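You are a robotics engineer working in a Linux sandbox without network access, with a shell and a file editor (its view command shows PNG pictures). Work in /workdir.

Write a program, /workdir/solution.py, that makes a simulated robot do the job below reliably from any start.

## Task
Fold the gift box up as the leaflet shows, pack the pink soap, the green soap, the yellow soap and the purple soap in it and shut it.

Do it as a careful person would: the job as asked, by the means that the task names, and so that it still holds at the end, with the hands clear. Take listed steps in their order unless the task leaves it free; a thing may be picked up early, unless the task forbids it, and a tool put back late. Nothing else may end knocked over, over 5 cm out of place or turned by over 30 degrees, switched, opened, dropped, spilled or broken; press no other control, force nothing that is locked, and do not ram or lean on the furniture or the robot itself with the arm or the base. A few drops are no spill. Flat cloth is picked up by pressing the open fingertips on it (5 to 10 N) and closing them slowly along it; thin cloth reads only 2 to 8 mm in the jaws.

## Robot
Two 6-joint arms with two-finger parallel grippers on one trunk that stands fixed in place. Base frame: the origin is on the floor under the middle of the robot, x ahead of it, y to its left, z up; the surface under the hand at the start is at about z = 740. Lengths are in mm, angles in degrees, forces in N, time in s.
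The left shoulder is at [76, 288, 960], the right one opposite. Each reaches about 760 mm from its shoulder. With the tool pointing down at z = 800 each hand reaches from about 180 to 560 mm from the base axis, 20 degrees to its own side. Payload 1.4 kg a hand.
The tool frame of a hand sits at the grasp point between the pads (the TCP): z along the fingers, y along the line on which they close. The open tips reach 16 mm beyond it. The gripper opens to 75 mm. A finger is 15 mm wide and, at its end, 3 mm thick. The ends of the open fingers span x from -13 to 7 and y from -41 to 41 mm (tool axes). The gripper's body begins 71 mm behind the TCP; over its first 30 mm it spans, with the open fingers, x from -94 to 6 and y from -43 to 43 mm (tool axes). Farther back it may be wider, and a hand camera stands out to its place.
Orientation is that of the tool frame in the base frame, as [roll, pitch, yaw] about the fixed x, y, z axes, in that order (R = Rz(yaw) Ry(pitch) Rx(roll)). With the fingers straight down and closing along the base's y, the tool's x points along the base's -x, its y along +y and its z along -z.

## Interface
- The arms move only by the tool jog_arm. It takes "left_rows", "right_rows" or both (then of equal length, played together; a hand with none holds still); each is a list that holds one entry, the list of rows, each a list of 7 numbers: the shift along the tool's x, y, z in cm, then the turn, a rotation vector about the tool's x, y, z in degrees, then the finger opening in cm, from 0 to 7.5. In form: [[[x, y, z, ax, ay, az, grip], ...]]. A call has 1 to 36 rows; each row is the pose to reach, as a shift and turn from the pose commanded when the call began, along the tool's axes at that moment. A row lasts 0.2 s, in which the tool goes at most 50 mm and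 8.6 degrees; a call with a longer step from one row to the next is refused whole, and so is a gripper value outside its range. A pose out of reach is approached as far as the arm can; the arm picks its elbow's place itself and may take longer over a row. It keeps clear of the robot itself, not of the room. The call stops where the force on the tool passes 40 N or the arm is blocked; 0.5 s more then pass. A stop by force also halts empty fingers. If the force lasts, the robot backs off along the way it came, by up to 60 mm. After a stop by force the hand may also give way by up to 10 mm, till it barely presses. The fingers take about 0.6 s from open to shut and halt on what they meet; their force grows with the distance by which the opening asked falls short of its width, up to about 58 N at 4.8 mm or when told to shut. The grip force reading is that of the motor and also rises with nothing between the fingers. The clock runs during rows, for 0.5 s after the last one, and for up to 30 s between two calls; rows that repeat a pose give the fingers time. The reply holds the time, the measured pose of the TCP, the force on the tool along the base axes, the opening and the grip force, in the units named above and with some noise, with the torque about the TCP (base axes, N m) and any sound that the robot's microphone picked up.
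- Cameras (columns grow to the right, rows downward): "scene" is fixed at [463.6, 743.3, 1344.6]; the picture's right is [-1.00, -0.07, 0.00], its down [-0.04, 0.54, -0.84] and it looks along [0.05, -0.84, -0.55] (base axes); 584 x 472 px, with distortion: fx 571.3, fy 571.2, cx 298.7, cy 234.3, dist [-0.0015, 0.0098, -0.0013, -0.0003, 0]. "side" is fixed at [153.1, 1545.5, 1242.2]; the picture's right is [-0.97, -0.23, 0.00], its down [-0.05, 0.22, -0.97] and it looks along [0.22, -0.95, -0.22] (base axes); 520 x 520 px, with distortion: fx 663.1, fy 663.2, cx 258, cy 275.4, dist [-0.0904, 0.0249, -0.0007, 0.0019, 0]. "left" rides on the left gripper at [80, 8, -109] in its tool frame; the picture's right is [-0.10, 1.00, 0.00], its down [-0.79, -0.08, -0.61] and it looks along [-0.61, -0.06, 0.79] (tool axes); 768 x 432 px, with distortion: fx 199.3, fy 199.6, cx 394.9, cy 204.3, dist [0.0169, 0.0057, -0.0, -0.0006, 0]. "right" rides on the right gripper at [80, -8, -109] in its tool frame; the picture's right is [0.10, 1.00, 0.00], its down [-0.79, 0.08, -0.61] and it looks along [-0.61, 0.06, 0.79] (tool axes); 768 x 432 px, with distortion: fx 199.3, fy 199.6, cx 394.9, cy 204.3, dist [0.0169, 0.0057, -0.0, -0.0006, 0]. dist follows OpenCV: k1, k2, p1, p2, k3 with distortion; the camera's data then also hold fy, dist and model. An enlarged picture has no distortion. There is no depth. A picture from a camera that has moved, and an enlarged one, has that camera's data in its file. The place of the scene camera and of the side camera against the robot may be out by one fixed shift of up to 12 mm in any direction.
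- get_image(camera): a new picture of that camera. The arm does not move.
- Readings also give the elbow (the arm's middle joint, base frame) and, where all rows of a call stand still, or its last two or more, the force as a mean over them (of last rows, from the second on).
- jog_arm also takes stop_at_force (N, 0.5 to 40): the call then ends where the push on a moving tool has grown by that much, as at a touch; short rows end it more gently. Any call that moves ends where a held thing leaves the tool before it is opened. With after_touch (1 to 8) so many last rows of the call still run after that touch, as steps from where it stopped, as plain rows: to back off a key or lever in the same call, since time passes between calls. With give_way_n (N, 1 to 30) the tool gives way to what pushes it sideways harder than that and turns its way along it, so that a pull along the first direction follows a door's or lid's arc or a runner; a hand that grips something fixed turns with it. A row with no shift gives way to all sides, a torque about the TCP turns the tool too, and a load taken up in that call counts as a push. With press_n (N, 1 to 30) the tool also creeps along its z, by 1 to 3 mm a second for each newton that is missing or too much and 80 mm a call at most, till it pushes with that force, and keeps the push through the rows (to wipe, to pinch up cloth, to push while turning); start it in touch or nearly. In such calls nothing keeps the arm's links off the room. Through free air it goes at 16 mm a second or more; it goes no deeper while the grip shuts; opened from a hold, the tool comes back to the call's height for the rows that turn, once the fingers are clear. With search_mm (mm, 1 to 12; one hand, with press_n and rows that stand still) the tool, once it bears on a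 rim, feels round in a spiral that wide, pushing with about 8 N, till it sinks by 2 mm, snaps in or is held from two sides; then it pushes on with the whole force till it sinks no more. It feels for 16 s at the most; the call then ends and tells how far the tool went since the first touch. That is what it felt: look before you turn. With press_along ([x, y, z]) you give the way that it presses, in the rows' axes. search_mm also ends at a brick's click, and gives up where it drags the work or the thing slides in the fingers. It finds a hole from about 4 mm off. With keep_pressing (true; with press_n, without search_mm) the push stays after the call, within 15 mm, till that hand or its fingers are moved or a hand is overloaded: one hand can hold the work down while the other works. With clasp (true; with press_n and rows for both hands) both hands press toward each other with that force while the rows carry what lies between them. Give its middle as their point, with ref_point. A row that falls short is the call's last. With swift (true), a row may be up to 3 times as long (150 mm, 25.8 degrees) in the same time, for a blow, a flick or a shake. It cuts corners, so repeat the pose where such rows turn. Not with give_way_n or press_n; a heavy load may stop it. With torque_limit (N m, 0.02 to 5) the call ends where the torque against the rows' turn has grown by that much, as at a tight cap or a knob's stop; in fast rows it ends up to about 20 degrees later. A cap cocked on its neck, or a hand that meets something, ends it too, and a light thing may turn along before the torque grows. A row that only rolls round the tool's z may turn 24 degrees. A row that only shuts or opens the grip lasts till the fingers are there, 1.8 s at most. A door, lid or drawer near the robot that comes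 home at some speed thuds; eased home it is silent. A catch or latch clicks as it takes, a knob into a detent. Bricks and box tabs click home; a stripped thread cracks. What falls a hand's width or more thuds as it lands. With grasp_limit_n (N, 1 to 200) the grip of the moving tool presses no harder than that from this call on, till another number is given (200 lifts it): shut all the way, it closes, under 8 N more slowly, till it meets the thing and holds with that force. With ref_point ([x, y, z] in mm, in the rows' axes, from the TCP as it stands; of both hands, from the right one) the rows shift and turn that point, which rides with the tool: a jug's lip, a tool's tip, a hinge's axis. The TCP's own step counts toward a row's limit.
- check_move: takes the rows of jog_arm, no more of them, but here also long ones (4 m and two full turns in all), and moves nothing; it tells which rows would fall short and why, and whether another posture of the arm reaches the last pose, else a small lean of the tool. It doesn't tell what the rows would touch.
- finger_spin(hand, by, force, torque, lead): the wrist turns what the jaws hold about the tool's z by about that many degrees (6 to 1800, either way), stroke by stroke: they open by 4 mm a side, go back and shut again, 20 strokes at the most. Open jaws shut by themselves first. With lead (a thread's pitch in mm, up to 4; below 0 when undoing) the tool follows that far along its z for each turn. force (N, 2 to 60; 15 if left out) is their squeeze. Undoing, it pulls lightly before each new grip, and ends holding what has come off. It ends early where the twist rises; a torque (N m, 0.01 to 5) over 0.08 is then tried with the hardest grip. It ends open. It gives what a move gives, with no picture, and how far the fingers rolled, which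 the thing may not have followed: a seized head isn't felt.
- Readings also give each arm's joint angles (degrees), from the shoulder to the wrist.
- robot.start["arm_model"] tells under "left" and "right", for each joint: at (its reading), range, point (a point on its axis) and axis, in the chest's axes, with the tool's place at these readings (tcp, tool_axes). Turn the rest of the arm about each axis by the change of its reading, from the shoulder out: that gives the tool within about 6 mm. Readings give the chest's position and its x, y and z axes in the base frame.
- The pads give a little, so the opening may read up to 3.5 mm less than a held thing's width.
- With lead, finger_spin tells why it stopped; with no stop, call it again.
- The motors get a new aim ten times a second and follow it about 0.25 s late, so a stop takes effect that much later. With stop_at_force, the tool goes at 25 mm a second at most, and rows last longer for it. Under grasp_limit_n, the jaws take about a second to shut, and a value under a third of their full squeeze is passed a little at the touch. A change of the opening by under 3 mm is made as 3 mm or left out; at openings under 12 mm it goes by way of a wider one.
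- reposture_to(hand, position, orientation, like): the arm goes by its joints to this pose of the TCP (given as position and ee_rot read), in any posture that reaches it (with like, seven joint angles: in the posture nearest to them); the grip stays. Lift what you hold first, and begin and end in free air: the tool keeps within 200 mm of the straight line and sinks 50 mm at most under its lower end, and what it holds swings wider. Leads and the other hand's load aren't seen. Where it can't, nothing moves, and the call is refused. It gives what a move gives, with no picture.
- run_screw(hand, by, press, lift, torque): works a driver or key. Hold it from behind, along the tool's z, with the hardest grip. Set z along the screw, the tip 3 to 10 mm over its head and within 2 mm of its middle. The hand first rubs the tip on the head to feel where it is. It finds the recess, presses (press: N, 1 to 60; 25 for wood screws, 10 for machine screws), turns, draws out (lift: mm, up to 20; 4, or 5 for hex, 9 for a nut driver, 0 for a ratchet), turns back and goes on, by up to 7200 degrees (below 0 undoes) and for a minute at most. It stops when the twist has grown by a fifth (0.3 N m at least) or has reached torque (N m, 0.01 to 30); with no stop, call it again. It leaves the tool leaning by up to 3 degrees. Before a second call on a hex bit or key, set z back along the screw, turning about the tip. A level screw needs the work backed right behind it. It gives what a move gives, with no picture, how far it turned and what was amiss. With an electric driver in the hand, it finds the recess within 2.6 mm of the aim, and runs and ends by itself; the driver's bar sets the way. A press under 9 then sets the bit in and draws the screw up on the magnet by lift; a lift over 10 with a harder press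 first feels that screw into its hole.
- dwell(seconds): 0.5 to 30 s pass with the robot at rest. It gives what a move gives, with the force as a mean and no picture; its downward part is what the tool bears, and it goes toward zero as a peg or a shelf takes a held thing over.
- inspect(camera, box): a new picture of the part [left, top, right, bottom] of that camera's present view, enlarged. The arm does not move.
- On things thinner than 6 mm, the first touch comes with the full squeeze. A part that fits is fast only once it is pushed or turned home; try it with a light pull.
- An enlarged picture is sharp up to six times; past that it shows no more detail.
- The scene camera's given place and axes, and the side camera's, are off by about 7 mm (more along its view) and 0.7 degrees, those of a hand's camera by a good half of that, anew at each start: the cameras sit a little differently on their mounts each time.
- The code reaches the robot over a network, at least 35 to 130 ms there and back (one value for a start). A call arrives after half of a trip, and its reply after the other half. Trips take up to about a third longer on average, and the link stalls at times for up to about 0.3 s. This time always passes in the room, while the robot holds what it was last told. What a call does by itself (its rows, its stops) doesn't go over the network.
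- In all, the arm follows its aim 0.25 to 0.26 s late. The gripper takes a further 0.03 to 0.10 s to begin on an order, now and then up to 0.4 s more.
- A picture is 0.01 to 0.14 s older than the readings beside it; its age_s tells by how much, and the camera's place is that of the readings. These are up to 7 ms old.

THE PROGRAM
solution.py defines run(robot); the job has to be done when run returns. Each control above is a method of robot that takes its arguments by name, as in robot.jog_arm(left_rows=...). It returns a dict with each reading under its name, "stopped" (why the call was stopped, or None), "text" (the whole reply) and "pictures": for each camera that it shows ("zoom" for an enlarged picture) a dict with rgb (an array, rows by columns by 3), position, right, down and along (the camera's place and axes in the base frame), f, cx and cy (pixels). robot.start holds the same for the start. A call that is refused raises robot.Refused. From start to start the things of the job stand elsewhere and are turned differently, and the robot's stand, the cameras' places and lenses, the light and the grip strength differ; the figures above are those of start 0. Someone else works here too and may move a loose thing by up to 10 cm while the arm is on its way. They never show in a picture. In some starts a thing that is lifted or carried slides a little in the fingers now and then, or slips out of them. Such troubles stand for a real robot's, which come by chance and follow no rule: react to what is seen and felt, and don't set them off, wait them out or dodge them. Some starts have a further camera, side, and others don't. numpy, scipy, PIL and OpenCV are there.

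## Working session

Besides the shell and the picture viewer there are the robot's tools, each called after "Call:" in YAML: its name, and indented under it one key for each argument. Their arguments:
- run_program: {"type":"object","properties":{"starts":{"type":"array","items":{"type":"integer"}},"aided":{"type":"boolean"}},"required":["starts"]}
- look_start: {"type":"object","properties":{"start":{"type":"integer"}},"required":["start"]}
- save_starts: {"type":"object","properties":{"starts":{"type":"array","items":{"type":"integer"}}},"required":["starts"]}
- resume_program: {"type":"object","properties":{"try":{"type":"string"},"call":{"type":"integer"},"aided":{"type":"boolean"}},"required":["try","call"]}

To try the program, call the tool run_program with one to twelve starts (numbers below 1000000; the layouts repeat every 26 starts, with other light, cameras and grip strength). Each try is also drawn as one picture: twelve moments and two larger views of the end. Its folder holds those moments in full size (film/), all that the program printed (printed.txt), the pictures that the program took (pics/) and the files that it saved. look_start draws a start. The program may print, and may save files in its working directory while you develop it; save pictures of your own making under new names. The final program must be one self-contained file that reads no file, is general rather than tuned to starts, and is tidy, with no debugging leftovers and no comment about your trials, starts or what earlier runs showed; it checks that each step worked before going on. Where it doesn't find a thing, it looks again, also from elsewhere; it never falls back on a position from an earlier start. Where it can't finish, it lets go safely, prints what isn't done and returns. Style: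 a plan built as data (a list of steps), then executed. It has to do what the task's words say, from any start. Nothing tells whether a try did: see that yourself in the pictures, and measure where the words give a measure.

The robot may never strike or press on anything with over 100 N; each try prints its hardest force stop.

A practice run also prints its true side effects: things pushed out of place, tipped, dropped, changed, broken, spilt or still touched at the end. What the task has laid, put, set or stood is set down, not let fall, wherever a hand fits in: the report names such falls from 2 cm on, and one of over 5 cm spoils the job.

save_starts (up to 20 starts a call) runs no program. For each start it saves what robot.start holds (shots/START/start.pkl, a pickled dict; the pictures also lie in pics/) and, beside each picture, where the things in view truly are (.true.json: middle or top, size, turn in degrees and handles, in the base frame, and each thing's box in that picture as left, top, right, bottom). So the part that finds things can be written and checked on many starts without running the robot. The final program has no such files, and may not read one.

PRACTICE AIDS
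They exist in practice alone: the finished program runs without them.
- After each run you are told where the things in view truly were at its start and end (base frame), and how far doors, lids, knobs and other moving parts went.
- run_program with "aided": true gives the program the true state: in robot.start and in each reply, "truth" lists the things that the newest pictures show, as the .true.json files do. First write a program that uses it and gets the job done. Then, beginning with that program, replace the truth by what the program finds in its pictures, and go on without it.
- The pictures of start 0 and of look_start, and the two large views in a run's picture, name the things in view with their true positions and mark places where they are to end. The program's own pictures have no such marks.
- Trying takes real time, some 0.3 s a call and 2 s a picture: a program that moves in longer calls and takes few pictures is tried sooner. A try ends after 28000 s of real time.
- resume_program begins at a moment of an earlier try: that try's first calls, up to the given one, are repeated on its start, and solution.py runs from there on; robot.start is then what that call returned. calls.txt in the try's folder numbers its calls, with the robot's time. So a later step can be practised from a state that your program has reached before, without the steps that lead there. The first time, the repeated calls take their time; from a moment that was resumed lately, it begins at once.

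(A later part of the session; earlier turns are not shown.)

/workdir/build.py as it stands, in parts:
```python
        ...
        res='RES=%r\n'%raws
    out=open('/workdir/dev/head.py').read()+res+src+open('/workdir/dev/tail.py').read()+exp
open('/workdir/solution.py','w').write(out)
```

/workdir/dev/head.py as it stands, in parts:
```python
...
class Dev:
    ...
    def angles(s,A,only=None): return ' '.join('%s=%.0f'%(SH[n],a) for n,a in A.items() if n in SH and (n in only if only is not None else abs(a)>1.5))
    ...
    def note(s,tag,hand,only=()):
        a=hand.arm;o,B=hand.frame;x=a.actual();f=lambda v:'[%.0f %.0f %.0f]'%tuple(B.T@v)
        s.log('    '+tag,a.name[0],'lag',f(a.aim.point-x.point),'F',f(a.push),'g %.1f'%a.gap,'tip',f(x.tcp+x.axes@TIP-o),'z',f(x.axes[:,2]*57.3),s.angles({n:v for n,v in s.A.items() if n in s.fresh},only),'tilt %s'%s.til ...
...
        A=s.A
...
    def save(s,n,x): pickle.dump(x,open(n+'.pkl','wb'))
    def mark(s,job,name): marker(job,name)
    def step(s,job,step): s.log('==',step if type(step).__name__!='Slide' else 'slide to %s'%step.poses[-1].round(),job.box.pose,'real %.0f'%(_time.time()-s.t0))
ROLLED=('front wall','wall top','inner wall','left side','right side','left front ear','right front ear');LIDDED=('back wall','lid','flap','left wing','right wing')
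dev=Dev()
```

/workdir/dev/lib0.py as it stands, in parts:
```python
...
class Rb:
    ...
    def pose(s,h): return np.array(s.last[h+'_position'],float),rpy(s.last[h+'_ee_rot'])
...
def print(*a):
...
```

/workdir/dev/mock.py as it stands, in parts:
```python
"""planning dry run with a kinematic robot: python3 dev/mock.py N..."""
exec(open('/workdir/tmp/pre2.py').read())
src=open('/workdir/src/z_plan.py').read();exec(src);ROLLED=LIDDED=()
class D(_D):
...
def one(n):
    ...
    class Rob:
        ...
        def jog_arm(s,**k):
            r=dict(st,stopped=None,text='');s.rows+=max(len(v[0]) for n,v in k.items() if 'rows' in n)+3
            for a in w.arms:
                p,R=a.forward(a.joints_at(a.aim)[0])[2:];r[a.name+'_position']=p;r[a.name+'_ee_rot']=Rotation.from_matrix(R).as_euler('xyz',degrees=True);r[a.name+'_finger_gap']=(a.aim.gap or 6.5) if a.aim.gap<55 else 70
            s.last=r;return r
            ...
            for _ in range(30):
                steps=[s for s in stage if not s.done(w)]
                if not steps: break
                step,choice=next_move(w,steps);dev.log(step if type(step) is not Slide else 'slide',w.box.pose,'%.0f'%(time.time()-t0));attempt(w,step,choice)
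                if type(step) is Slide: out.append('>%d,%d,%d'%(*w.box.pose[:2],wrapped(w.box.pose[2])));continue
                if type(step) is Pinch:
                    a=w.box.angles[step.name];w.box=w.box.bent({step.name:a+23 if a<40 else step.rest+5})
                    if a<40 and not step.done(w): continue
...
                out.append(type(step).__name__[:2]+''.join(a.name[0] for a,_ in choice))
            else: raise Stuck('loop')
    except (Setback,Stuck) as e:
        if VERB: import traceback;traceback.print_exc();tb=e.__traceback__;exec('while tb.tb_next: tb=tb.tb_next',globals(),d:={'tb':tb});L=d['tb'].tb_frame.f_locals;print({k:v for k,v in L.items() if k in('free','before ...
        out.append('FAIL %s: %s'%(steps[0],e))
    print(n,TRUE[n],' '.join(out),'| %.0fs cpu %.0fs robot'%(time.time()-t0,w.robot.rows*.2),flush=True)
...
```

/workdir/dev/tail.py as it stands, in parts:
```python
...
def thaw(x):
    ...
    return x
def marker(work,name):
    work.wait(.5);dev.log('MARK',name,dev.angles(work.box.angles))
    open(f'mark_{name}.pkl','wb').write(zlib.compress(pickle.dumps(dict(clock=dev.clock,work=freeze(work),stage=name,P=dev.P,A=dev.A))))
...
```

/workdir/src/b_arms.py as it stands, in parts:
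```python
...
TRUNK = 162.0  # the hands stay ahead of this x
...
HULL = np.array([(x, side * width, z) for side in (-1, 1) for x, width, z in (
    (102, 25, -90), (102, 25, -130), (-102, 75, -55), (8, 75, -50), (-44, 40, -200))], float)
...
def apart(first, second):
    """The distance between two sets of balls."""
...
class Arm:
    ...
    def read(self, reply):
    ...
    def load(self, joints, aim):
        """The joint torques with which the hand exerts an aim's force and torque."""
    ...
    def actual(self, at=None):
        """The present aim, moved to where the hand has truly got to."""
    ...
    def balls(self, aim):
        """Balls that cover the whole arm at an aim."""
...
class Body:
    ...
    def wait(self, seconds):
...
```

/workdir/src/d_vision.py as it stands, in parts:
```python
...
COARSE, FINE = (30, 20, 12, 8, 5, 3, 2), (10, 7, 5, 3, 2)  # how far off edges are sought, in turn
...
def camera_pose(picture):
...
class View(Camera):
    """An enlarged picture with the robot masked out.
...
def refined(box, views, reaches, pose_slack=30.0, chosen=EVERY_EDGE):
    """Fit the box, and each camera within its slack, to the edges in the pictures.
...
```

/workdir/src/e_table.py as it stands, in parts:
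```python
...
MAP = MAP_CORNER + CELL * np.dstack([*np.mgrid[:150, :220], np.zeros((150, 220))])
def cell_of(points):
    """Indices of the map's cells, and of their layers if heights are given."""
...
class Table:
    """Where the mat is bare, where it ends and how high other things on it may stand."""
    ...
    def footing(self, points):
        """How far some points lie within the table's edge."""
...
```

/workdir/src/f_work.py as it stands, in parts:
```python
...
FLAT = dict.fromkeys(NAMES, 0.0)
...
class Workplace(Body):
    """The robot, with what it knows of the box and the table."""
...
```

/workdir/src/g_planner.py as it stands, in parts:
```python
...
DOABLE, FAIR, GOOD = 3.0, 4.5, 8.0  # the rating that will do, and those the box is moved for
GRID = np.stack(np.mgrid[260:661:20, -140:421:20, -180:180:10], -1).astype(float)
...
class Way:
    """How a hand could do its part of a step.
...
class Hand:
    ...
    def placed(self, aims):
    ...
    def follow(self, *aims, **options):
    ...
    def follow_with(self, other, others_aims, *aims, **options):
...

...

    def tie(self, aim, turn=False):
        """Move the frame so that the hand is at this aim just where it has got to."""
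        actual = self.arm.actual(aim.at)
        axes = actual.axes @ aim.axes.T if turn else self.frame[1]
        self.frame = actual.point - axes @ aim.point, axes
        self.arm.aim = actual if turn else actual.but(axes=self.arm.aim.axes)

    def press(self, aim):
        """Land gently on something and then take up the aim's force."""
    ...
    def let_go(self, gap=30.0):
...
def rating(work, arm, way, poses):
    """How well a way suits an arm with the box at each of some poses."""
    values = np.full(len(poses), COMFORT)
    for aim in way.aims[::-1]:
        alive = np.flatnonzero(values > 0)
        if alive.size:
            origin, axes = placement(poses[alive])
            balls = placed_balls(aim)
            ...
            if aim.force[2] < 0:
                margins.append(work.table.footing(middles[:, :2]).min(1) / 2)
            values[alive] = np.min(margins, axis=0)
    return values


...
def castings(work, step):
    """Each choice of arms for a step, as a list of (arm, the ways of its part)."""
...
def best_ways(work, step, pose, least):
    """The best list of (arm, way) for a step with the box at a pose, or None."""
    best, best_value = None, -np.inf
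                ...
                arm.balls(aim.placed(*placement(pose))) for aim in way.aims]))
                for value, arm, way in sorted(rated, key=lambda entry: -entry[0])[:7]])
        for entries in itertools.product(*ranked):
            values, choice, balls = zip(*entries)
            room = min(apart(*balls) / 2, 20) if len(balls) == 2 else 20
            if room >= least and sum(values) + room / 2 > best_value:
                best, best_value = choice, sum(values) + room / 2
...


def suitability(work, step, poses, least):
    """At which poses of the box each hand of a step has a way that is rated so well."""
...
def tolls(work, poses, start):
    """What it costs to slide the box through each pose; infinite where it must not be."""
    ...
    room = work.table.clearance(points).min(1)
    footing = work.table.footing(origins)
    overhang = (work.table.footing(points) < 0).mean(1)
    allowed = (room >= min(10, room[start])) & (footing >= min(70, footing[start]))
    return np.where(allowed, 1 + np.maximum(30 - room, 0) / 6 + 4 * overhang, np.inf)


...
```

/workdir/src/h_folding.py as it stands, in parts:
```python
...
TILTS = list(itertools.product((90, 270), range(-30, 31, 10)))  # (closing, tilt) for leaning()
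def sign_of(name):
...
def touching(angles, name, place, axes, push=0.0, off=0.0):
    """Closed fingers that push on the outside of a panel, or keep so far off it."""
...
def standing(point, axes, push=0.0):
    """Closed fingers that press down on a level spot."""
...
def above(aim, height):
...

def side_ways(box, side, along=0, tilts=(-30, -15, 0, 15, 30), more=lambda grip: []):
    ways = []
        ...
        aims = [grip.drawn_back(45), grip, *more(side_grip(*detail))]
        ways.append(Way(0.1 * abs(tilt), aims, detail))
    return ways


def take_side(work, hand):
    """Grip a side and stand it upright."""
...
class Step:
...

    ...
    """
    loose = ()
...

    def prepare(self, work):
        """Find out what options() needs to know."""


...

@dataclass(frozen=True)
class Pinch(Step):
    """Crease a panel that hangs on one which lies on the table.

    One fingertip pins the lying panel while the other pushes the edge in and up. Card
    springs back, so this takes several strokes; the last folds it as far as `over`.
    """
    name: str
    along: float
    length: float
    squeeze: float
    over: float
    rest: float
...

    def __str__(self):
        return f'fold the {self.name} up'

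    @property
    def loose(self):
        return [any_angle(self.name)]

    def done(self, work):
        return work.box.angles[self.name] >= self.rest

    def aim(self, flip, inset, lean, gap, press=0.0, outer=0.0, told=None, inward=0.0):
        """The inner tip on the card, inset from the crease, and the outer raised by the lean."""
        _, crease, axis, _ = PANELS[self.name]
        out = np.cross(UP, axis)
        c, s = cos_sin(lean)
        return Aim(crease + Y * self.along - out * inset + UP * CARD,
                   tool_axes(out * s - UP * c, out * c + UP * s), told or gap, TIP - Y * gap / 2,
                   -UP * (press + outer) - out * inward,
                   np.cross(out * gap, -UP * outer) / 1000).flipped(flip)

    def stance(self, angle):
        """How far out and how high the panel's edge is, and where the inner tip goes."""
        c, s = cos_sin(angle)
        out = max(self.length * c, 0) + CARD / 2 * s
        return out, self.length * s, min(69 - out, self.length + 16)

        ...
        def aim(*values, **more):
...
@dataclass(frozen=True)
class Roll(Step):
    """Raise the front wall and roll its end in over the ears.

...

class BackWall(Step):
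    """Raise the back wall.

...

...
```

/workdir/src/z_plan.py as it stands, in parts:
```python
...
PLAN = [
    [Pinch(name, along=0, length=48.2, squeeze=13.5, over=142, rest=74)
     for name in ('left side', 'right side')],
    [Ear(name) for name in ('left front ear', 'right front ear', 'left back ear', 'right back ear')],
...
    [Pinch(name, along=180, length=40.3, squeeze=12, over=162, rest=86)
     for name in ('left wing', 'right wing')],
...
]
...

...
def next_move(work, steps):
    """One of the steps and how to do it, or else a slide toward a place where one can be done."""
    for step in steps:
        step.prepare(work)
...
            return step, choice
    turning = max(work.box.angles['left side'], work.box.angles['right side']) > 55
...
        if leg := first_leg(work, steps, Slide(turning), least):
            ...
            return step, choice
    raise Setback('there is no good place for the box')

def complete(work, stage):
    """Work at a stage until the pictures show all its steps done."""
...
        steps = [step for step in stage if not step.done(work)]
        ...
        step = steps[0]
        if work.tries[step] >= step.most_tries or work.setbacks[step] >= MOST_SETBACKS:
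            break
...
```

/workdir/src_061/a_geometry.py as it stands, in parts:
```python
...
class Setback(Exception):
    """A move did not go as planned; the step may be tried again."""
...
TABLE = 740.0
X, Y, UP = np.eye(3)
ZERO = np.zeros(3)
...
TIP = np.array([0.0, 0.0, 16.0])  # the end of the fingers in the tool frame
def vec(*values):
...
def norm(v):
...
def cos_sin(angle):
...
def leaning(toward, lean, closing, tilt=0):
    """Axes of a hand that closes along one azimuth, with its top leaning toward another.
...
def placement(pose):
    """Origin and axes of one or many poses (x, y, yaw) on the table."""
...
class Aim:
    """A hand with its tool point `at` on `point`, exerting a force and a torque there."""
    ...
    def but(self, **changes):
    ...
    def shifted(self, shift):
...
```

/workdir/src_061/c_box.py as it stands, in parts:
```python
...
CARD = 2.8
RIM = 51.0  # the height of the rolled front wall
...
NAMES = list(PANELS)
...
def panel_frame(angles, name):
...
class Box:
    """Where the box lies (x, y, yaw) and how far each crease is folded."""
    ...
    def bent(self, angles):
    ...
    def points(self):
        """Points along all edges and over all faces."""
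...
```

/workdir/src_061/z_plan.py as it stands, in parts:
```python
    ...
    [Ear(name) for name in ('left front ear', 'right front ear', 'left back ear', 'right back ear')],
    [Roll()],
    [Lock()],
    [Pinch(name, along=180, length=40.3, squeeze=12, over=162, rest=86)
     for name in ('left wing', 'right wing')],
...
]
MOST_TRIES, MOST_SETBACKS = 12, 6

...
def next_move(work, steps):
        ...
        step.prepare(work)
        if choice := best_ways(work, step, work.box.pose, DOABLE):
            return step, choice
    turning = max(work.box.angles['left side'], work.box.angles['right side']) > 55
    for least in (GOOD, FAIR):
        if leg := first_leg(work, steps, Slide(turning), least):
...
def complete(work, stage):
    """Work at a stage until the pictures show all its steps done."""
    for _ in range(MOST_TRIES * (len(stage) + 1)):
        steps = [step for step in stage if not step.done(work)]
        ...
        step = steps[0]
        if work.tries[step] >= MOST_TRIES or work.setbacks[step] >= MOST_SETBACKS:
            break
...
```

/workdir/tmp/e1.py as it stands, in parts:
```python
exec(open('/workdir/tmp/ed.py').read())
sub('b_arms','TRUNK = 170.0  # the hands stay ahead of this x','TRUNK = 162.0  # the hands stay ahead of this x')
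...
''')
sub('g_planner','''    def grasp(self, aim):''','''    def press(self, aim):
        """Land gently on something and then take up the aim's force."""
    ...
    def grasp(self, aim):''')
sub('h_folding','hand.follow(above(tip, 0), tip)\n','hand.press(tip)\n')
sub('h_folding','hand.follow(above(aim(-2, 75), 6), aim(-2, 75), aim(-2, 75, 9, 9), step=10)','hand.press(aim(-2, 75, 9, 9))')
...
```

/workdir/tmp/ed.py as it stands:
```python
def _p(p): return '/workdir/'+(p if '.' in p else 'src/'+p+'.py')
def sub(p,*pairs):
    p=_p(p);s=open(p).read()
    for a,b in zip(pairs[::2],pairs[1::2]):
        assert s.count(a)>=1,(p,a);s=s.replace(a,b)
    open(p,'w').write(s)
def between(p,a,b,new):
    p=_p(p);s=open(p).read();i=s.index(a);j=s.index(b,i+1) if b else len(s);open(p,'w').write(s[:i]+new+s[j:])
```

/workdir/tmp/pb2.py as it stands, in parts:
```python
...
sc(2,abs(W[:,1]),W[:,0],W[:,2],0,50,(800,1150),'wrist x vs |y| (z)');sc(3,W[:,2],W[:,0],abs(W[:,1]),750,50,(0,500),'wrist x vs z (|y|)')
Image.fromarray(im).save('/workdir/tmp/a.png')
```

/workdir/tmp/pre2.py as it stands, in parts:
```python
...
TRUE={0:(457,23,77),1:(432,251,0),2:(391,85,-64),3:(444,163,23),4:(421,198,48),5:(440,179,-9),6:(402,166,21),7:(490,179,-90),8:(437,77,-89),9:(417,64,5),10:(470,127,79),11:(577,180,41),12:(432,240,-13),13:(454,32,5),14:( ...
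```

```bash
cd /workdir
cat > tmp/e2.py <<'E'
exec(open('/workdir/tmp/ed.py').read())
between('h_folding','class Roll(Step):','class BackWall(Step):','''@dataclass(frozen=True)
class Roll(Step):
    """Raise the front wall and roll its end in over the ears.

    The hand behind lifts the box by a side, so that the other can get a fingertip under
    the card, and then holds it down. At the end the roll is squeezed and the hand rocked
    toward the lid, which drags the inner wall down and its tabs into their slots.
    """
    loose = [[{'front wall': wall, 'wall top': top, 'inner wall': inner}
              for wall in np.arange(2, 91, 8.0)
              for top, inner in ((5, 5), (25, 10), (50, 12), (55, 38), (46, 62), (80, 99))]]

    def __str__(self):
        return 'roll the front wall over the ears'

    @staticmethod
    def curl(box):
        return box.angles['wall top'] + box.angles['inner wall']

    def done(self, work):
        hopeful = work.clicks or work.tries[Lock()] < work.tries[self]
        return hopeful and work.box.angles['front wall'] > 80 and self.curl(work.box) > 160

    @staticmethod
    def folds(wall, curl):
        top = min(max(curl / 2, curl - 11), 90)
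        return {'front wall': wall, 'wall top': top, 'inner wall': curl - top}

    def raising(self, x, closing, tilt):
        """The aims that go under the flat card, and those that raise it."""
        def pushing(wall, curl, lean, push):
            axes = leaning(-90, lean, closing, tilt)
            return touching(self.folds(wall, curl), 'inner wall', (x, -146), axes, push)

        low = leaning(-90, 40, closing, tilt)
        under = [Aim(vec(x, -183, 10), low), Aim(vec(x, -153, 9), low),
                 Aim(vec(x, -149, 14), low, force=Y + UP)]
        up = [pushing(*values) for values in (
            (20, 20, 40, 2.5), (30, 21, 38, 2.5), (40, 22, 35, 2.5), (50, 22, 32, 2.5),
            (60, 22, 30, 2.5), (70, 22, 30, 2.5), (80, 22, 30, 3), (91, 24, 30, 5.5))]
        return under, up

    @staticmethod
    def righting(box, x, closing, tilt):
        """The aims that push a roll which has sprung open upright, with the outer finger."""
        low = np.clip(48 * cos_sin(box.angles['front wall'])[1] - 6, 8, 30)
        tip = TIP - Y * cos_sin(closing)[1] * 37.5
        return [Aim(vec(x, y, z), leaning(-90, lean, closing, tilt), 75, tip, push * Y)
                for y, z, lean, push in ((-125, low, 40, 0), (-104, low, 40, 0), (-88, 30, 38, 2),
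                                         (-75, 36, 32, 3), (-62, 38, 25, 5))]

    def curling(self, x, closing, tilt):
        """The aims that roll the card in with the inner finger, while the outer backs the wall."""
        aims = []
        for curl, lean, spare, push in ((40, 30, 15, 7), (65, 28, 15, 7), (90, 25, 18, 7), (105, 20, 6, 7),
                                        (120, 15, 0, 7), (135, 10, -3, 7), (150, 5, -3, 0)):
            turn, origin = panel_frame(self.folds(90, curl), 'inner wall')
            point = origin + turn @ vec(x, -146, -CARD / 2)
            gap = 45 if curl < 80 else (point[1] + 63) / cos_sin(lean)[0]
            tip = TIP + Y * cos_sin(closing)[1] * (gap + max(0, spare)) / 2
            aims.append(Aim(point, leaning(-90, lean, closing, tilt), gap + spare, tip,
                            push * (turn[:, 2] if curl <= 100 else -UP)))
        return aims

    @staticmethod
    def squeezing(x, closing, tilt, lean, press=0.0, torque=0.0):
        """The roll between the fingers, with the hand rocked toward the lid."""
        return Aim(vec(x, -58.3 - 0.18 * lean, 28), leaning(90, lean, closing, tilt),
                   force=-UP * press, torque=-X * torque)

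    def options(self, work):
        options, sprung = [], self.curl(work.box) > 70
        for side in ('left side', 'right side'):
            rolls = []
            for closing, tilt in TILTS:
                detail = 15 * sign_of(side), closing, tilt
                (under, up), over = self.raising(*detail), self.curling(*detail)
                aims = self.righting(work.box, *detail)[::2] if sprung else [under[0], up[3], up[-1], over[2]]
                aims = [above(aims[0], 45), *aims, over[5], self.squeezing(*detail, 9, 25, 1.6)]
                rolls.append(Way(0.1 * abs(tilt), aims, detail))
            holds = side_ways(work.box, side, 22, (-30,),
                              lambda grip: [above(grip, 38), grip.but(force=-20 * UP)])
            options.append((rolls, holds))
        return options

    def act(self, work, roller, holder):
        detail = roller.way.detail
        (under, up), over = self.raising(*detail), self.curling(*detail)
        grip = take_side(work, holder)
        if self.curl(work.box) > 70:
            holder.follow(grip.but(force=-20 * UP))
            roller.follow(*self.righting(work.box, *detail), step=8)
        else:
            holder.follow(above(grip, 38))
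            roller.follow(*under[:2])
            roller.follow_with(holder, [grip, grip.but(force=-20 * UP)], under[2], step=8)
            dev.note('under', roller, ROLLED)  #D
            roller.follow(*up, over[0], step=8)
            roller.follow(*over[1:3], step=8, grasp_limit_n=25)
        dev.note('90', roller, ROLLED)  #D
        roller.follow(*over[3:], step=4, grasp_limit_n=25)
        self.seat(work, roller)
        roller.let_go()
        holder.let_go()
        work.box = work.box.bent({'front wall': 90.0, 'wall top': 80.0, 'inner wall': 99.0})

    def seat(self, work, hand):
        """Squeeze the roll shut, lifting its tabs over the base, and rock them into their slots."""
        def squeezing(*values):
            return self.squeezing(*hand.way.detail, *values)

        for _ in range(3):
            hand.follow(squeezing(8).but(gap=24).shifted(vec(0, 4, -4)), step=4)
            hand.follow(*[squeezing(lean, -2).shifted(-4 * UP) for lean in (4, 0, 0, 0)], grasp_limit_n=200)
            dev.tab('shut', hand)  #D
            if hand.arm.gap < 12:
                break
        if not 6 < hand.arm.gap < 12:
            raise Setback('the roll is not between the fingers')
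        hand.tie(squeezing(0))
        hand.follow(squeezing(0, 25))
        torque = 0.3 + 0.062 * np.clip(TABLE + RIM - hand.arm.actual().point[2], 12, 30)
        for lean in range(6, 19, 3):
            if lean > 9 and (work.clicks >= 2 or not hand.reaches(squeezing(lean, 25, torque))):
                break
            rocked = squeezing(lean, 25, torque)
            hand.follow(rocked, rocked, turn=2)
            dev.tab('rocked %d' % lean, hand)  #D
        hand.follow(rocked.but(force=ZERO))
        hand.follow(*[rocked.but(force=ZERO, torque=rocked.torque * part, gap=26) for part in (1, 0.7, 0)])
        dev.tab('opened', hand)  #D


@dataclass(frozen=True)
class Lock(Step):
    """Press the roll home; both of its tabs must have clicked into their slots."""
    loose = Roll.loose

    def __str__(self):
        return 'click the tabs into their slots'

    def done(self, work):
        wanted = 2 if work.tries[self] < 3 else 1
        return work.tries[self] and work.clicks >= wanted and Roll().done(work)

    def options(self, work):
        x = (0, 45, -45)[work.tries[self] % 3] if work.clicks else 0
        tips = [standing(vec(x, -57, RIM), leaning(toward, lean, closing), 26)
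                for closing in (0, 180) for toward, lean in ((90, 5), (0, 10), (180, 10), (-90, 10))]
        return [([Way(0, [above(tip, 25), tip], (tip,)) for tip in tips],)] if Roll().done(work) else []

    def act(self, work, hand):
        tip, = hand.way.detail
        hand.press(tip)
        work.wait(1)
        dev.tab('pressed', hand)  #D
        hand.let_go(0)
        work.box = work.box.bent({'wall top': 88.0, 'inner wall': 91.0})


''')
sub('g_planner','''    def tie(self, aim, turn=False):''','''    def reaches(self, aim):
        return self.arm.spare(aim.placed(*self.frame)) > -2

    def tie(self, aim, turn=False):''')
sub('z_plan','''    [Roll()],
    [Lock()],
''','''    [Roll(), Lock()],
''','MOST_TRIES, MOST_SETBACKS = 12, 6','MOST_SETBACKS = 6',
'''    for _ in range(MOST_TRIES * (len(stage) + 1)):''','''    for _ in range(15 * len(stage)):''',
'work.tries[step] >= MOST_TRIES','work.tries[step] >= step.most_tries',
'''        if choice := best_ways(work, step, work.box.pose, DOABLE):''','''        least = DOABLE + 2 * min(work.setbacks[step], 2)
        if choice := best_ways(work, step, work.box.pose, least):''',
'''    for least in (GOOD, FAIR):''','''    for least in (GOOD, FAIR, DOABLE + 0.3):''',
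'''    raise Setback('there is no good place for the box')''','''    for step in steps:
        if choice := best_ways(work, step, work.box.pose, 0.5):
            return step, choice
    raise Setback('there is no good place for the box')''')
sub('h_folding','''    loose = ()

''','''    loose = ()
    most_tries = 5

''','''    rest: float

''','''    rest: float
    most_tries = 10

''')
sub('dev/head.py','    def save(s,n,x)','''    def tab(s,tag,h):
        A=s.A
        if 'inner wall' in A:
            R,o=panel_frame(A,'inner wall');tag+=' %.1f %.1f %.1f tab %.1f %.1f'%(A['front wall'],A['wall top'],A['inner wall'],*(o+R@vec(0,-166.5,0))[1:])
        s.note(tag,h,())
    def save(s,n,x)''')
sub('dev/mock.py',"if type(step) is Lock: w.clicks=2","if type(step) is Roll: w.clicks=2","a.aim.gap if a.aim.gap<55 else 70","(a.aim.gap or 6.5) if a.aim.gap<55 else 70")
E
python3 tmp/e2.py && cat > tmp/m11.py <<'E'
exec(open('/workdir/tmp/pre2.py').read());exec(open('/workdir/src/z_plan.py').read())
import zlib
t=open('/workdir/dev/tail.py').read();exec(t[:t.index('def marker')])
w=thaw(pickle.loads(zlib.decompress(open('/workdir/runs/061_start11/mark_0.pkl','rb').read()))['work'])
print(w.box.pose);T=w.table
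im=np.dstack([np.clip(T.height*4,0,255),np.clip(T.inland*2,0,200),(T.inland>0)*80]).astype(np.uint8)
im[cell_of(w.box.points()[:,:2])]=(255,150,200)
P=GRID.reshape(-1,3);P=P+w.box.pose-P[norm(P-w.box.pose).argmin()];st=norm(P-w.box.pose).argmin();m=abs(P[:,2]-w.box.pose[2])<1
toll=tolls(w,P[m],norm(P[m]-w.box.pose).argmin())
s=sum(suitability(w,x,P[m],FAIR).astype(int) for x in PLAN[0])
for p,a,b in zip(P[m],toll,s): im[cell_of(p[:2])]=(255,255,255) if b and a<99 else (0,0,255) if a<99 else (255,255,0) if b else (0,0,0)
Image.fromarray(im[::-1,::-1][:,20:170]).resize((600,600),0).save('/workdir/tmp/a.png')
E
python3 tmp/m11.py; W=170 ./lg 061 11 'MARK 0' 9; python3 dev/mock.py 0 16
```

```text
[581.8 177.9  41.1]
 132 MARK 0 
 132 route to [481.8 217.9 41.1] holds 1 suits 1.0 of 3 refused 0
 132 == slide to [482. 218. 41.] [581.8 177.9 41.1] real 207
 132 way left [] cost 0.0 rating [12.]
 137 look 32 (724, (0.93), ) [582.1 178.1 41.1] err [ 5.1 -1.9 0.1] 
 147 look 35 (857, (0.95), ) [496. 208.9 39.8] err [ 5. -2.1 -0.2] 
 147 SETBACK there is no good place for the box
 158 look 38 (1022, (0.98), ([107.1])) [495.9 209.1 39.8] s-=0 err [ 4.9 -1.9 -0.2] 
 158 SETBACK there is no good place for the box
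0 (457, 23, 77) >461,71,77 Pil >441,131,47 Pil Earl >421,91,-12 Earl Earl Earl >361,31,-22 Rorl Lol Pil >461,31,47 Pil Pil >461,31,27 Barl Shrl | 31s cpu 655s robot
16 (532, 185, -67) >471,218,-66 Pil >451,258,-106 Pil >411,198,-36 Earl Earl Earl >471,198,-6 Earl FAIL roll the front wall over the ears: there is no good place for the box | 26s cpu 322s robot
```

View /workdir/tmp/a.png

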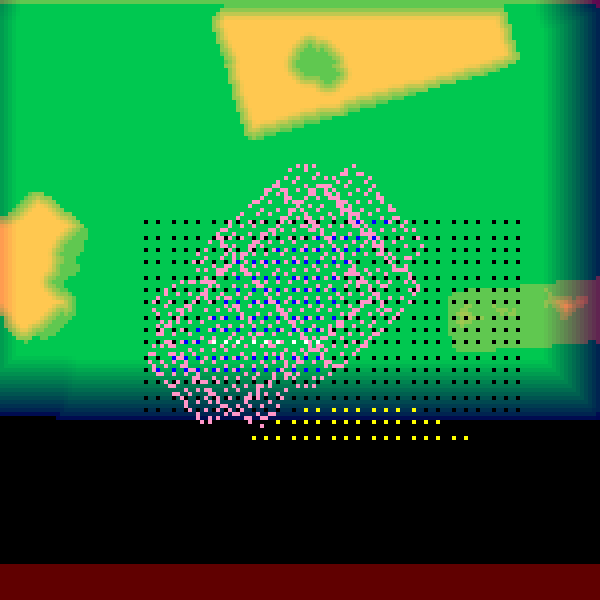

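```bash
cd /workdir && python3 tmp/h.py 061 11 137 147 l | cut -c1-110; cat > tmp/e3.py <<'E'
exec(open('/workdir/tmp/ed.py').read())
sub('g_planner','margins.append(work.table.footing(middles[:, :2]).min(1) / 2)','margins.append(work.table.footing(middles[:, :2]).min(1) + 8)',
'''    footing = work.table.footing(origins)
''','''    footing = np.minimum(work.table.footing(origins), work.table.footing(points.mean(1)) + 10)
''','min(70, footing[start])','min(45, footing[start])')
sub('h_folding','''            for closing, tilt in TILTS:
                detail = 15 * sign_of(side), closing, tilt
''','''            for x, (closing, tilt) in itertools.product((15, 45), TILTS):
                detail = x * sign_of(side), closing, tilt
''','rolls.append(Way(0.1 * abs(tilt), aims, detail))','rolls.append(Way(0.1 * abs(tilt) + 0.05 * x, aims, detail))')
E
python3 tmp/e3.py; cat > mockall <<'E'
#!/bin/bash
cd /workdir; export OMP_NUM_THREADS=1 OPENBLAS_NUM_THREADS=1
L=${@:-$(seq 0 25)}; echo $L | tr ' ' '\n' | xargs -P2 -n1 python3 dev/mock.py > tmp/mock.txt 2>&1
grep -v "^[0-9]* (.*Sh[rl][rl] |" tmp/mock.txt | cut -c1-260; grep "Sh[rl][rl] |" tmp/mock.txt | sort -n | awk '{n=gsub(/>/,">"); printf "%s:%d ", $1, n}'
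E
chmod +x mockall; ./mockall
```

```text
137.1 l tip[-2 26 35] z[15 0 -55] lag[2 -1 -1] F[-1 1 -1] g0 |  [577. 180.  41.]  
139.6 l tip[-1 24 34] z[15 0 -55] lag[1 1 1] F[-6 7 1] g0 |  [577. 180.  41.]  
141.2 l tip[-1 26 5] z[15 0 -55] lag[1 -1 -1] F[2 -2 -10] g0 |  [577. 180.  41.]  
144.4 l tip[-8 39 6] z[14 -0 -55] lag[1 3 -2] F[-3 5 -7] g0 |  [493. 211.  40.]  
145.5 l tip[-9 41 5] z[14 0 -55] lag[3 -3 1] F[1 -1 0] g0 |  [491. 211.  40.]  
146.3 l tip[-10 42 5] z[14 0 -55] lag[1 -1 -0] F[-2 1 0] g0 |  [491. 211.  40.]  
1 (432, 251, 0) Pil >372,294,-80 Pil >392,214,-40 Earl Earl Earl >432,214,9 Earl FAIL roll the front wall over the ears: there is no good place for the box | 24s cpu 318s robot
12 (432, 240, -13) Pil >437,181,67 Pil Earl >377,221,-22 Earl Earl Earl FAIL roll the front wall over the ears: there is no good place for the box | 17s cpu 303s robot
11 (577, 180, 41) >477,182,41 Pil >457,182,81 Pil >457,182,-18 Earl Earl Earl >437,182,-48 Earl FAIL roll the front wall over the ears: there is no good place for the box | 24s cpu 326s robot
16 (532, 185, -67) >471,218,-66 Pil >451,258,-106 Pil >411,198,-26 Earl Earl Earl >471,198,-6 Earl FAIL roll the front wall over the ears: there is no good place for the box | 32s cpu 323s robot
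17 (481, 248, 95) Pil >463,276,74 Pil >383,216,-25 Earl Earl Earl >463,176,-5 Earl FAIL roll the front wall over the ears: there is no good place for the box | 25s cpu 318s robot
0:6 2:6 3:6 4:7 5:6 6:7 7:6 8:5 9:7 10:5 13:5 14:9 15:6 18:8 19:7 20:6 21:5 22:8 23:6 24:6 25:6 
```

```bash
cd /workdir && cat > tmp/rmap.py <<'E'
"""rmap.py N: why the roll has no place"""
import sys;N=int(sys.argv[1]);sys.argv=sys.argv[:1]
exec(open('/workdir/dev/mock.py').read())
st=pickle.load(open(f'/workdir/shots/{N}/start.pkl','rb'))
class R: start=st
w=Workplace(R);balls=np.vstack([a.balls(a.aim) for a in w.arms])
V=[View(st['pictures'][c],*camera_pose(st['pictures'][c]),balls,sl) for c,sl in(('left',(10,3)),('right',(10,3)),('scene',(6,.6)))]
b,_=refined(Box(vec(*TRUE[N]),FLAT),V,COARSE);T=w.table=Table(V,b)
w.box=b.bent({'left side':78,'right side':78,**{n:82 for n in NAMES if 'ear' in n}})
P=GRID.reshape(-1,3);toll=tolls(w,P,norm(P-b.pose).argmin())
class F:
    def clearance(s,p,r=0): return np.full(p.shape[:-1],99.)
    def footing(s,p): return np.full(p.shape[:-1],99.)
def part(k):
    ok=np.zeros(len(P),bool)
    for c in castings(w,Roll()):
        arm,ways=c[k];al=c[0][0].side*cos_sin(P[:,2])[0]>-.3
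        for way in ways:
            m=al&~ok;ok[m]=rating(w,arm,way,P[m])>=3.3
    return ok
r1=part(0);h=part(1);w.table=F();r0=part(0)
C=np.zeros((len(P),3),np.uint8);C[np.isfinite(toll)]=(0,0,200);C[:,0]=r0*110+r1*145;C[:,1]=h*170
C=C.reshape(*GRID.shape[:3],3);yaws=[*range(-60,61,20),*range(120,241,20)]
W=np.full((2*23,7*31,3),255,np.uint8)
for j,y in enumerate(yaws): W[j//7*23:][:21,j%7*31:][:,:29]=C[::-1,::-1,(y+180)%360//10]
im=np.dstack([np.clip(T.height*4,0,255),np.clip(T.inland*2,0,200),(T.inland>0)*80]).astype(np.uint8)[::-1,::-1][30:140,40:170]
A=Image.new('RGB',(7*31*5,230+220));A.paste(Image.fromarray(W).resize((7*31*5,230),0));A.paste(Image.fromarray(im).resize((260,220),0),(0,230));A.save('/workdir/tmp/a.png')
print('tray max y',MAP[...,1][(T.height>0)&(MAP[...,1]<150)&(MAP[...,0]<560)&(MAP[...,0]>380)].max(),'edge',MAP[...,0][T.inland>0].min())
E
python3 tmp/rmap.py 16
```

```text
tray max y -20.0 edge 304.0
```

View /workdir/tmp/a.png

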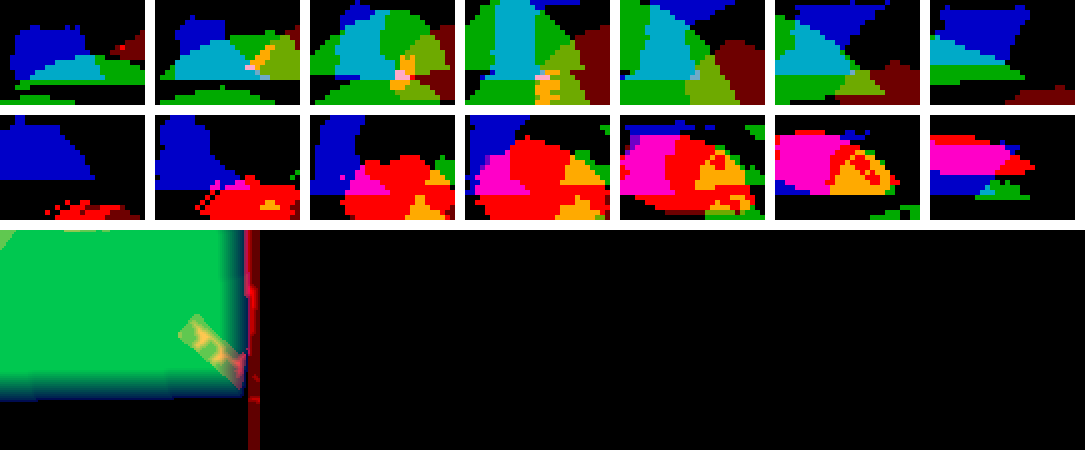

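```bash
cd /workdir && cat > tmp/e4.py <<'E'
exec(open('/workdir/tmp/ed.py').read())
between('h_folding','@dataclass(frozen=True)\nclass Roll(Step):','    def curling(self','''def roll_folds(wall, curl):
    top = min(max(curl / 2, curl - 11), 90)
    return {'front wall': wall, 'wall top': top, 'inner wall': curl - top}


def curl_of(box):
    return box.angles['wall top'] + box.angles['inner wall']


def raising(x, closing, tilt, wall, off=0.0):
    """Closed fingers that push the front wall up to an angle by the far end of its card."""
    axes = leaning(-90, np.interp(wall, [20, 60], [40, 30]), closing, tilt)
    push = 0 if off else np.interp(wall, [70, 80, 91], [2.5, 3, 5.5])
    return touching(roll_folds(wall, 4 if off else 22), 'inner wall', (x, -146), axes, push, off)


def front_options(box, aims_of, lift):
    """The ways of a hand at the front wall and of one that holds the box by a side."""
    options = []
    for side in ('left side', 'right side'):
        ways = []
        for x, (closing, tilt) in itertools.product((15, 45), TILTS):
            detail = x * sign_of(side), closing, tilt
            ways.append(Way(0.1 * abs(tilt) + 0.05 * x, aims_of(*detail), detail))
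        options.append((ways, side_ways(box, side, 22, (-30, -15, 0),
                                        lambda grip: [above(grip, lift), grip.but(force=-20 * UP)])))
    return options


class FrontWall(Step):
    """Raise the front wall.

    The hand behind lifts the box by a side, so that the other can get a fingertip under
    the card, and then holds it down.
    """
    loose = [[{'front wall': wall, 'wall top': top, 'inner wall': inner}
              for wall in np.arange(2, 91, 8.0)
              for top, inner in ((3, 3), (25, 10), (50, 12), (55, 38), (46, 62), (80, 99))]]

    def __str__(self):
        return 'raise the front wall'

    def done(self, work):
        return work.box.angles['front wall'] > 35

    @staticmethod
    def under(x, closing, tilt):
        low = leaning(-90, 40, closing, tilt)
        return [Aim(vec(x, -183, 10), low), Aim(vec(x, -153, 9), low), Aim(vec(x, -149, 14), low, force=Y + UP)]

    def options(self, work):
        def aims(*detail):
            low = self.under(*detail)[0]
            return [above(low, 40), low, raising(*detail, 50), raising(*detail, 91)]

        return front_options(work.box, aims, 38)

    def act(self, work, lifter, holder):
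        detail = lifter.way.detail
        under = self.under(*detail)
        grip = take_side(work, holder)
        holder.follow(above(grip, 38))
        lifter.follow(*under[:2])
        lifter.follow_with(holder, [grip, grip.but(force=-20 * UP)], under[2], step=8)
        dev.note('under', lifter, ROLLED)  #D
        lifter.follow(*(raising(*detail, wall) for wall in range(21, 92, 10)), step=8)
        work.wait(2)
        dev.note('up', lifter, ROLLED)  #D
        back = [raising(*detail, wall, off) for wall, off in ((80, 1), (65, 1), (48, 8))]
        lifter.follow(*back, back[-1].shifted(-25 * Y))
        holder.let_go()
        work.box = work.box.bent({'front wall': 50.0, 'wall top': 2.0, 'inner wall': 2.0})


@dataclass(frozen=True)
class Roll(Step):
    """Roll the end of the front wall in over the ears, while the other hand holds a side.

    At the end the roll is squeezed and the hand rocked toward the lid, which drags the
    inner wall down and its tabs into their slots.
    """
    loose = FrontWall.loose

    def __str__(self):
        return 'roll the front wall over the ears'

    def done(self, work):
        hopeful = work.clicks or work.tries[Lock()] < work.tries[self]
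        return hopeful and work.box.angles['front wall'] > 80 and curl_of(work.box) > 160

    def righting(self, box, x, closing, tilt):
        """The aims that stand the wall upright and bring its end level, by how curled that is."""
        wall = min(box.angles['front wall'], 70)
        if curl_of(box) < 70:
            near = raising(x, closing, tilt, wall, 12)
            return [near.shifted(-25 * Y), near,
                    *(raising(x, closing, tilt, angle) for angle in np.linspace(wall, 91, 5)),
                    *self.curling(x, closing, tilt)[:3]]
        low = np.clip(48 * cos_sin(wall)[1] - 6, 8, 30)
        outer = TIP - Y * cos_sin(closing)[1] * 37.5
        return [Aim(vec(x, y, z), leaning(-90, lean, closing, tilt), 75, outer, push * Y)
                for y, z, lean, push in ((-125, low + 45, 40, 0), (-125, low, 40, 0), (-104, low, 40, 0),
                                         (-88, 30, 38, 2), (-75, 36, 32, 3), (-62, 38, 25, 5))]

''')
sub('h_folding','panel_frame(self.folds(90, curl)','panel_frame(roll_folds(90, curl)')
between('h_folding','''    def options(self, work):
        options, sprung''','''        self.seat(work, roller)''','''    def options(self, work):
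        def aims(*detail):
            first = self.righting(work.box, *detail)
            return [*first[:2], first[-4], first[-1], self.curling(*detail)[5],
                    self.squeezing(*detail, 9, 25, 1.6)]

        return front_options(work.box, aims, 0)

    def act(self, work, roller, holder):
        holder.follow(take_side(work, holder).but(force=-20 * UP))
        roller.follow(*self.righting(work.box, *roller.way.detail), step=8)
        dev.note('90', roller, ROLLED)  #D
        roller.follow(*self.curling(*roller.way.detail)[3:], step=4, grasp_limit_n=25)
''')
sub('z_plan','''    [Roll(), Lock()],''','''    [FrontWall()],
    [Roll(), Lock()],''')
E
python3 tmp/e4.py; ./mockall 1 12 11 16 17 0
```

```text
1 (432, 251, 0) Pil >372,294,-80 Pil >392,214,-40 Earl Earl Earl >432,214,9 Earl Frrl FAIL roll the front wall over the ears: there is no good place for the box | 38s cpu 358s robot
11 (577, 180, 41) >477,182,41 Pil >457,182,81 Pil >457,182,-18 Earl Earl Earl >437,182,-48 Earl Frrl FAIL roll the front wall over the ears: there is no good place for the box | 26s cpu 368s robot
17 (481, 248, 95) Pil >463,276,74 Pil >383,216,-25 Earl Earl Earl >463,176,-5 Earl >463,216,-25 Frrl FAIL roll the front wall over the ears: there is no good place for the box | 38s cpu 373s robot
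0:6 12:6 16:7 
```

```bash
cd /workdir && sed -i "s/'right side':78,/'right side':78,'front wall':50,/" tmp/rmap.py && python3 tmp/rmap.py 1 && cp tmp/a.png tmp/b.png && python3 tmp/rmap.py 17 && cp tmp/a.png tmp/c.png && python3 tmp/rmap.py 11 && python3 - <<'E'
from PIL import Image
W=Image.new('RGB',(1085,3*225))
for k,f in enumerate('bca'):
    a=Image.open(f'/workdir/tmp/{f}.png');W.paste(a.crop((0,0,1085,225)),(0,225*k));W.paste(a.crop((0,230,260,450)).resize((150,105)),(0,225*k+115))
W.save('/workdir/tmp/a.png')
E
```

```text
tray max y 16.0 edge 202.0
tray max y -20.0 edge 250.0
tray max y -20.0 edge 358.0
```

View /workdir/tmp/a.png

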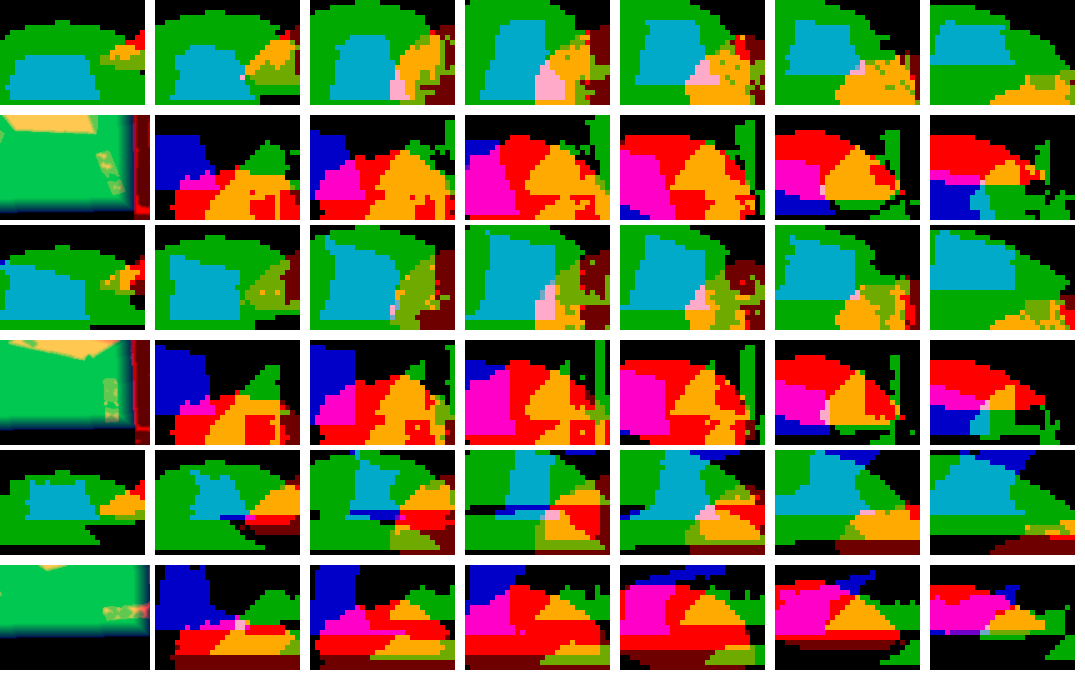

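```bash
cd /workdir && cat > tmp/e5.py <<'E'
exec(open('/workdir/tmp/ed.py').read())
sub('g_planner','-entry[0])[:7]])','-entry[0])[:16]])','''            room = min(apart(*balls) / 2, 20) if len(balls) == 2 else 20
''','''            if sum(values) + 10 <= best_value:
                continue
            room = min(apart(*balls) / 2, 20) if len(balls) == 2 else 20
''')
sub('h_folding','ways.append(Way(0.1 * abs(tilt), aims, detail))','ways.append(Way(0.1 * abs(tilt - tilts[0]), aims, detail))','tilts=(-30, -15, 0, 15, 30)','tilts=(0, -15, 15, -30, 30)')
E
python3 tmp/e5.py; ./mockall 1 11 17 16; cat > tmp/pair.py <<'E'
import sys;N=int(sys.argv[1]);POSE=[float(v) for v in sys.argv[2:5]];sys.argv=sys.argv[:1]
s=open('/workdir/tmp/rmap.py').read();exec(s[s.index('exec(open'):s.index('P=GRID')])
pose=vec(*POSE)
for c in castings(w,Roll()):
    R=[[(way,v) for way in ways if (v:=rating(w,arm,way,pose[None])[0])>3] for arm,ways in c]
    if not all(R): continue
    for a,va in R[0]:
        for b,vb in R[1]:
            M=np.array([[apart(c[0][0].balls(x.placed(*placement(pose))),c[1][0].balls(y.placed(*placement(pose)))) for y in b.aims] for x in a.aims])
            print(a.detail,b.detail,'%.0f %.0f'%(va,vb),M.min(1).round(),M.min(0).round())
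E
python3 tmp/pair.py 1 340 120 0 | head -20
```

```text
11 (577, 180, 41) >477,182,41 Pil >457,182,81 Pil >457,182,-18 Earl Earl Earl >437,182,-48 Earl Frrl FAIL roll the front wall over the ears: there is no good place for the box | 26s cpu 367s robot
1 (432, 251, 0) Pil >372,294,-80 Pil >392,214,-40 Earl Earl Earl >432,214,9 Earl Frrl FAIL roll the front wall over the ears: there is no good place for the box | 36s cpu 358s robot
17 (481, 248, 95) Pil >463,276,74 Pil >383,216,-25 Earl Earl Earl >463,176,-5 Earl >463,216,-25 Frrl FAIL roll the front wall over the ears: there is no good place for the box | 37s cpu 373s robot
16:7 (15, 90, 0) ('right side', 22, -30, False) 4 11 [149. 124.  39.  28.  -8. -48.] [-33. -36. -48. -48.]
(15, 90, 0) ('right side', 22, -30, True) 4 12 [139. 116.  36.   9.  -6. -45.] [-45. -26. -32. -32.]
(15, 90, 0) ('right side', 22, -15, False) 4 12 [110.  85.   3.  -4. -34. -33.] [-34. -19. -33. -33.]
(15, 90, 0) ('right side', 22, -15, True) 4 12 [113.  89.   6. -17. -32. -69.] [-49. -52. -69. -69.]
(15, 90, 0) ('right side', 22, 0, False) 4 11 [ 75.  50. -25. -38. -35. -35.] [-35. -27. -38. -38.]
(15, 90, 0) ('right side', 22, 0, True) 4 12 [ 84.  60. -18. -43. -70. -67.] [-50. -54. -70. -70.]
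```

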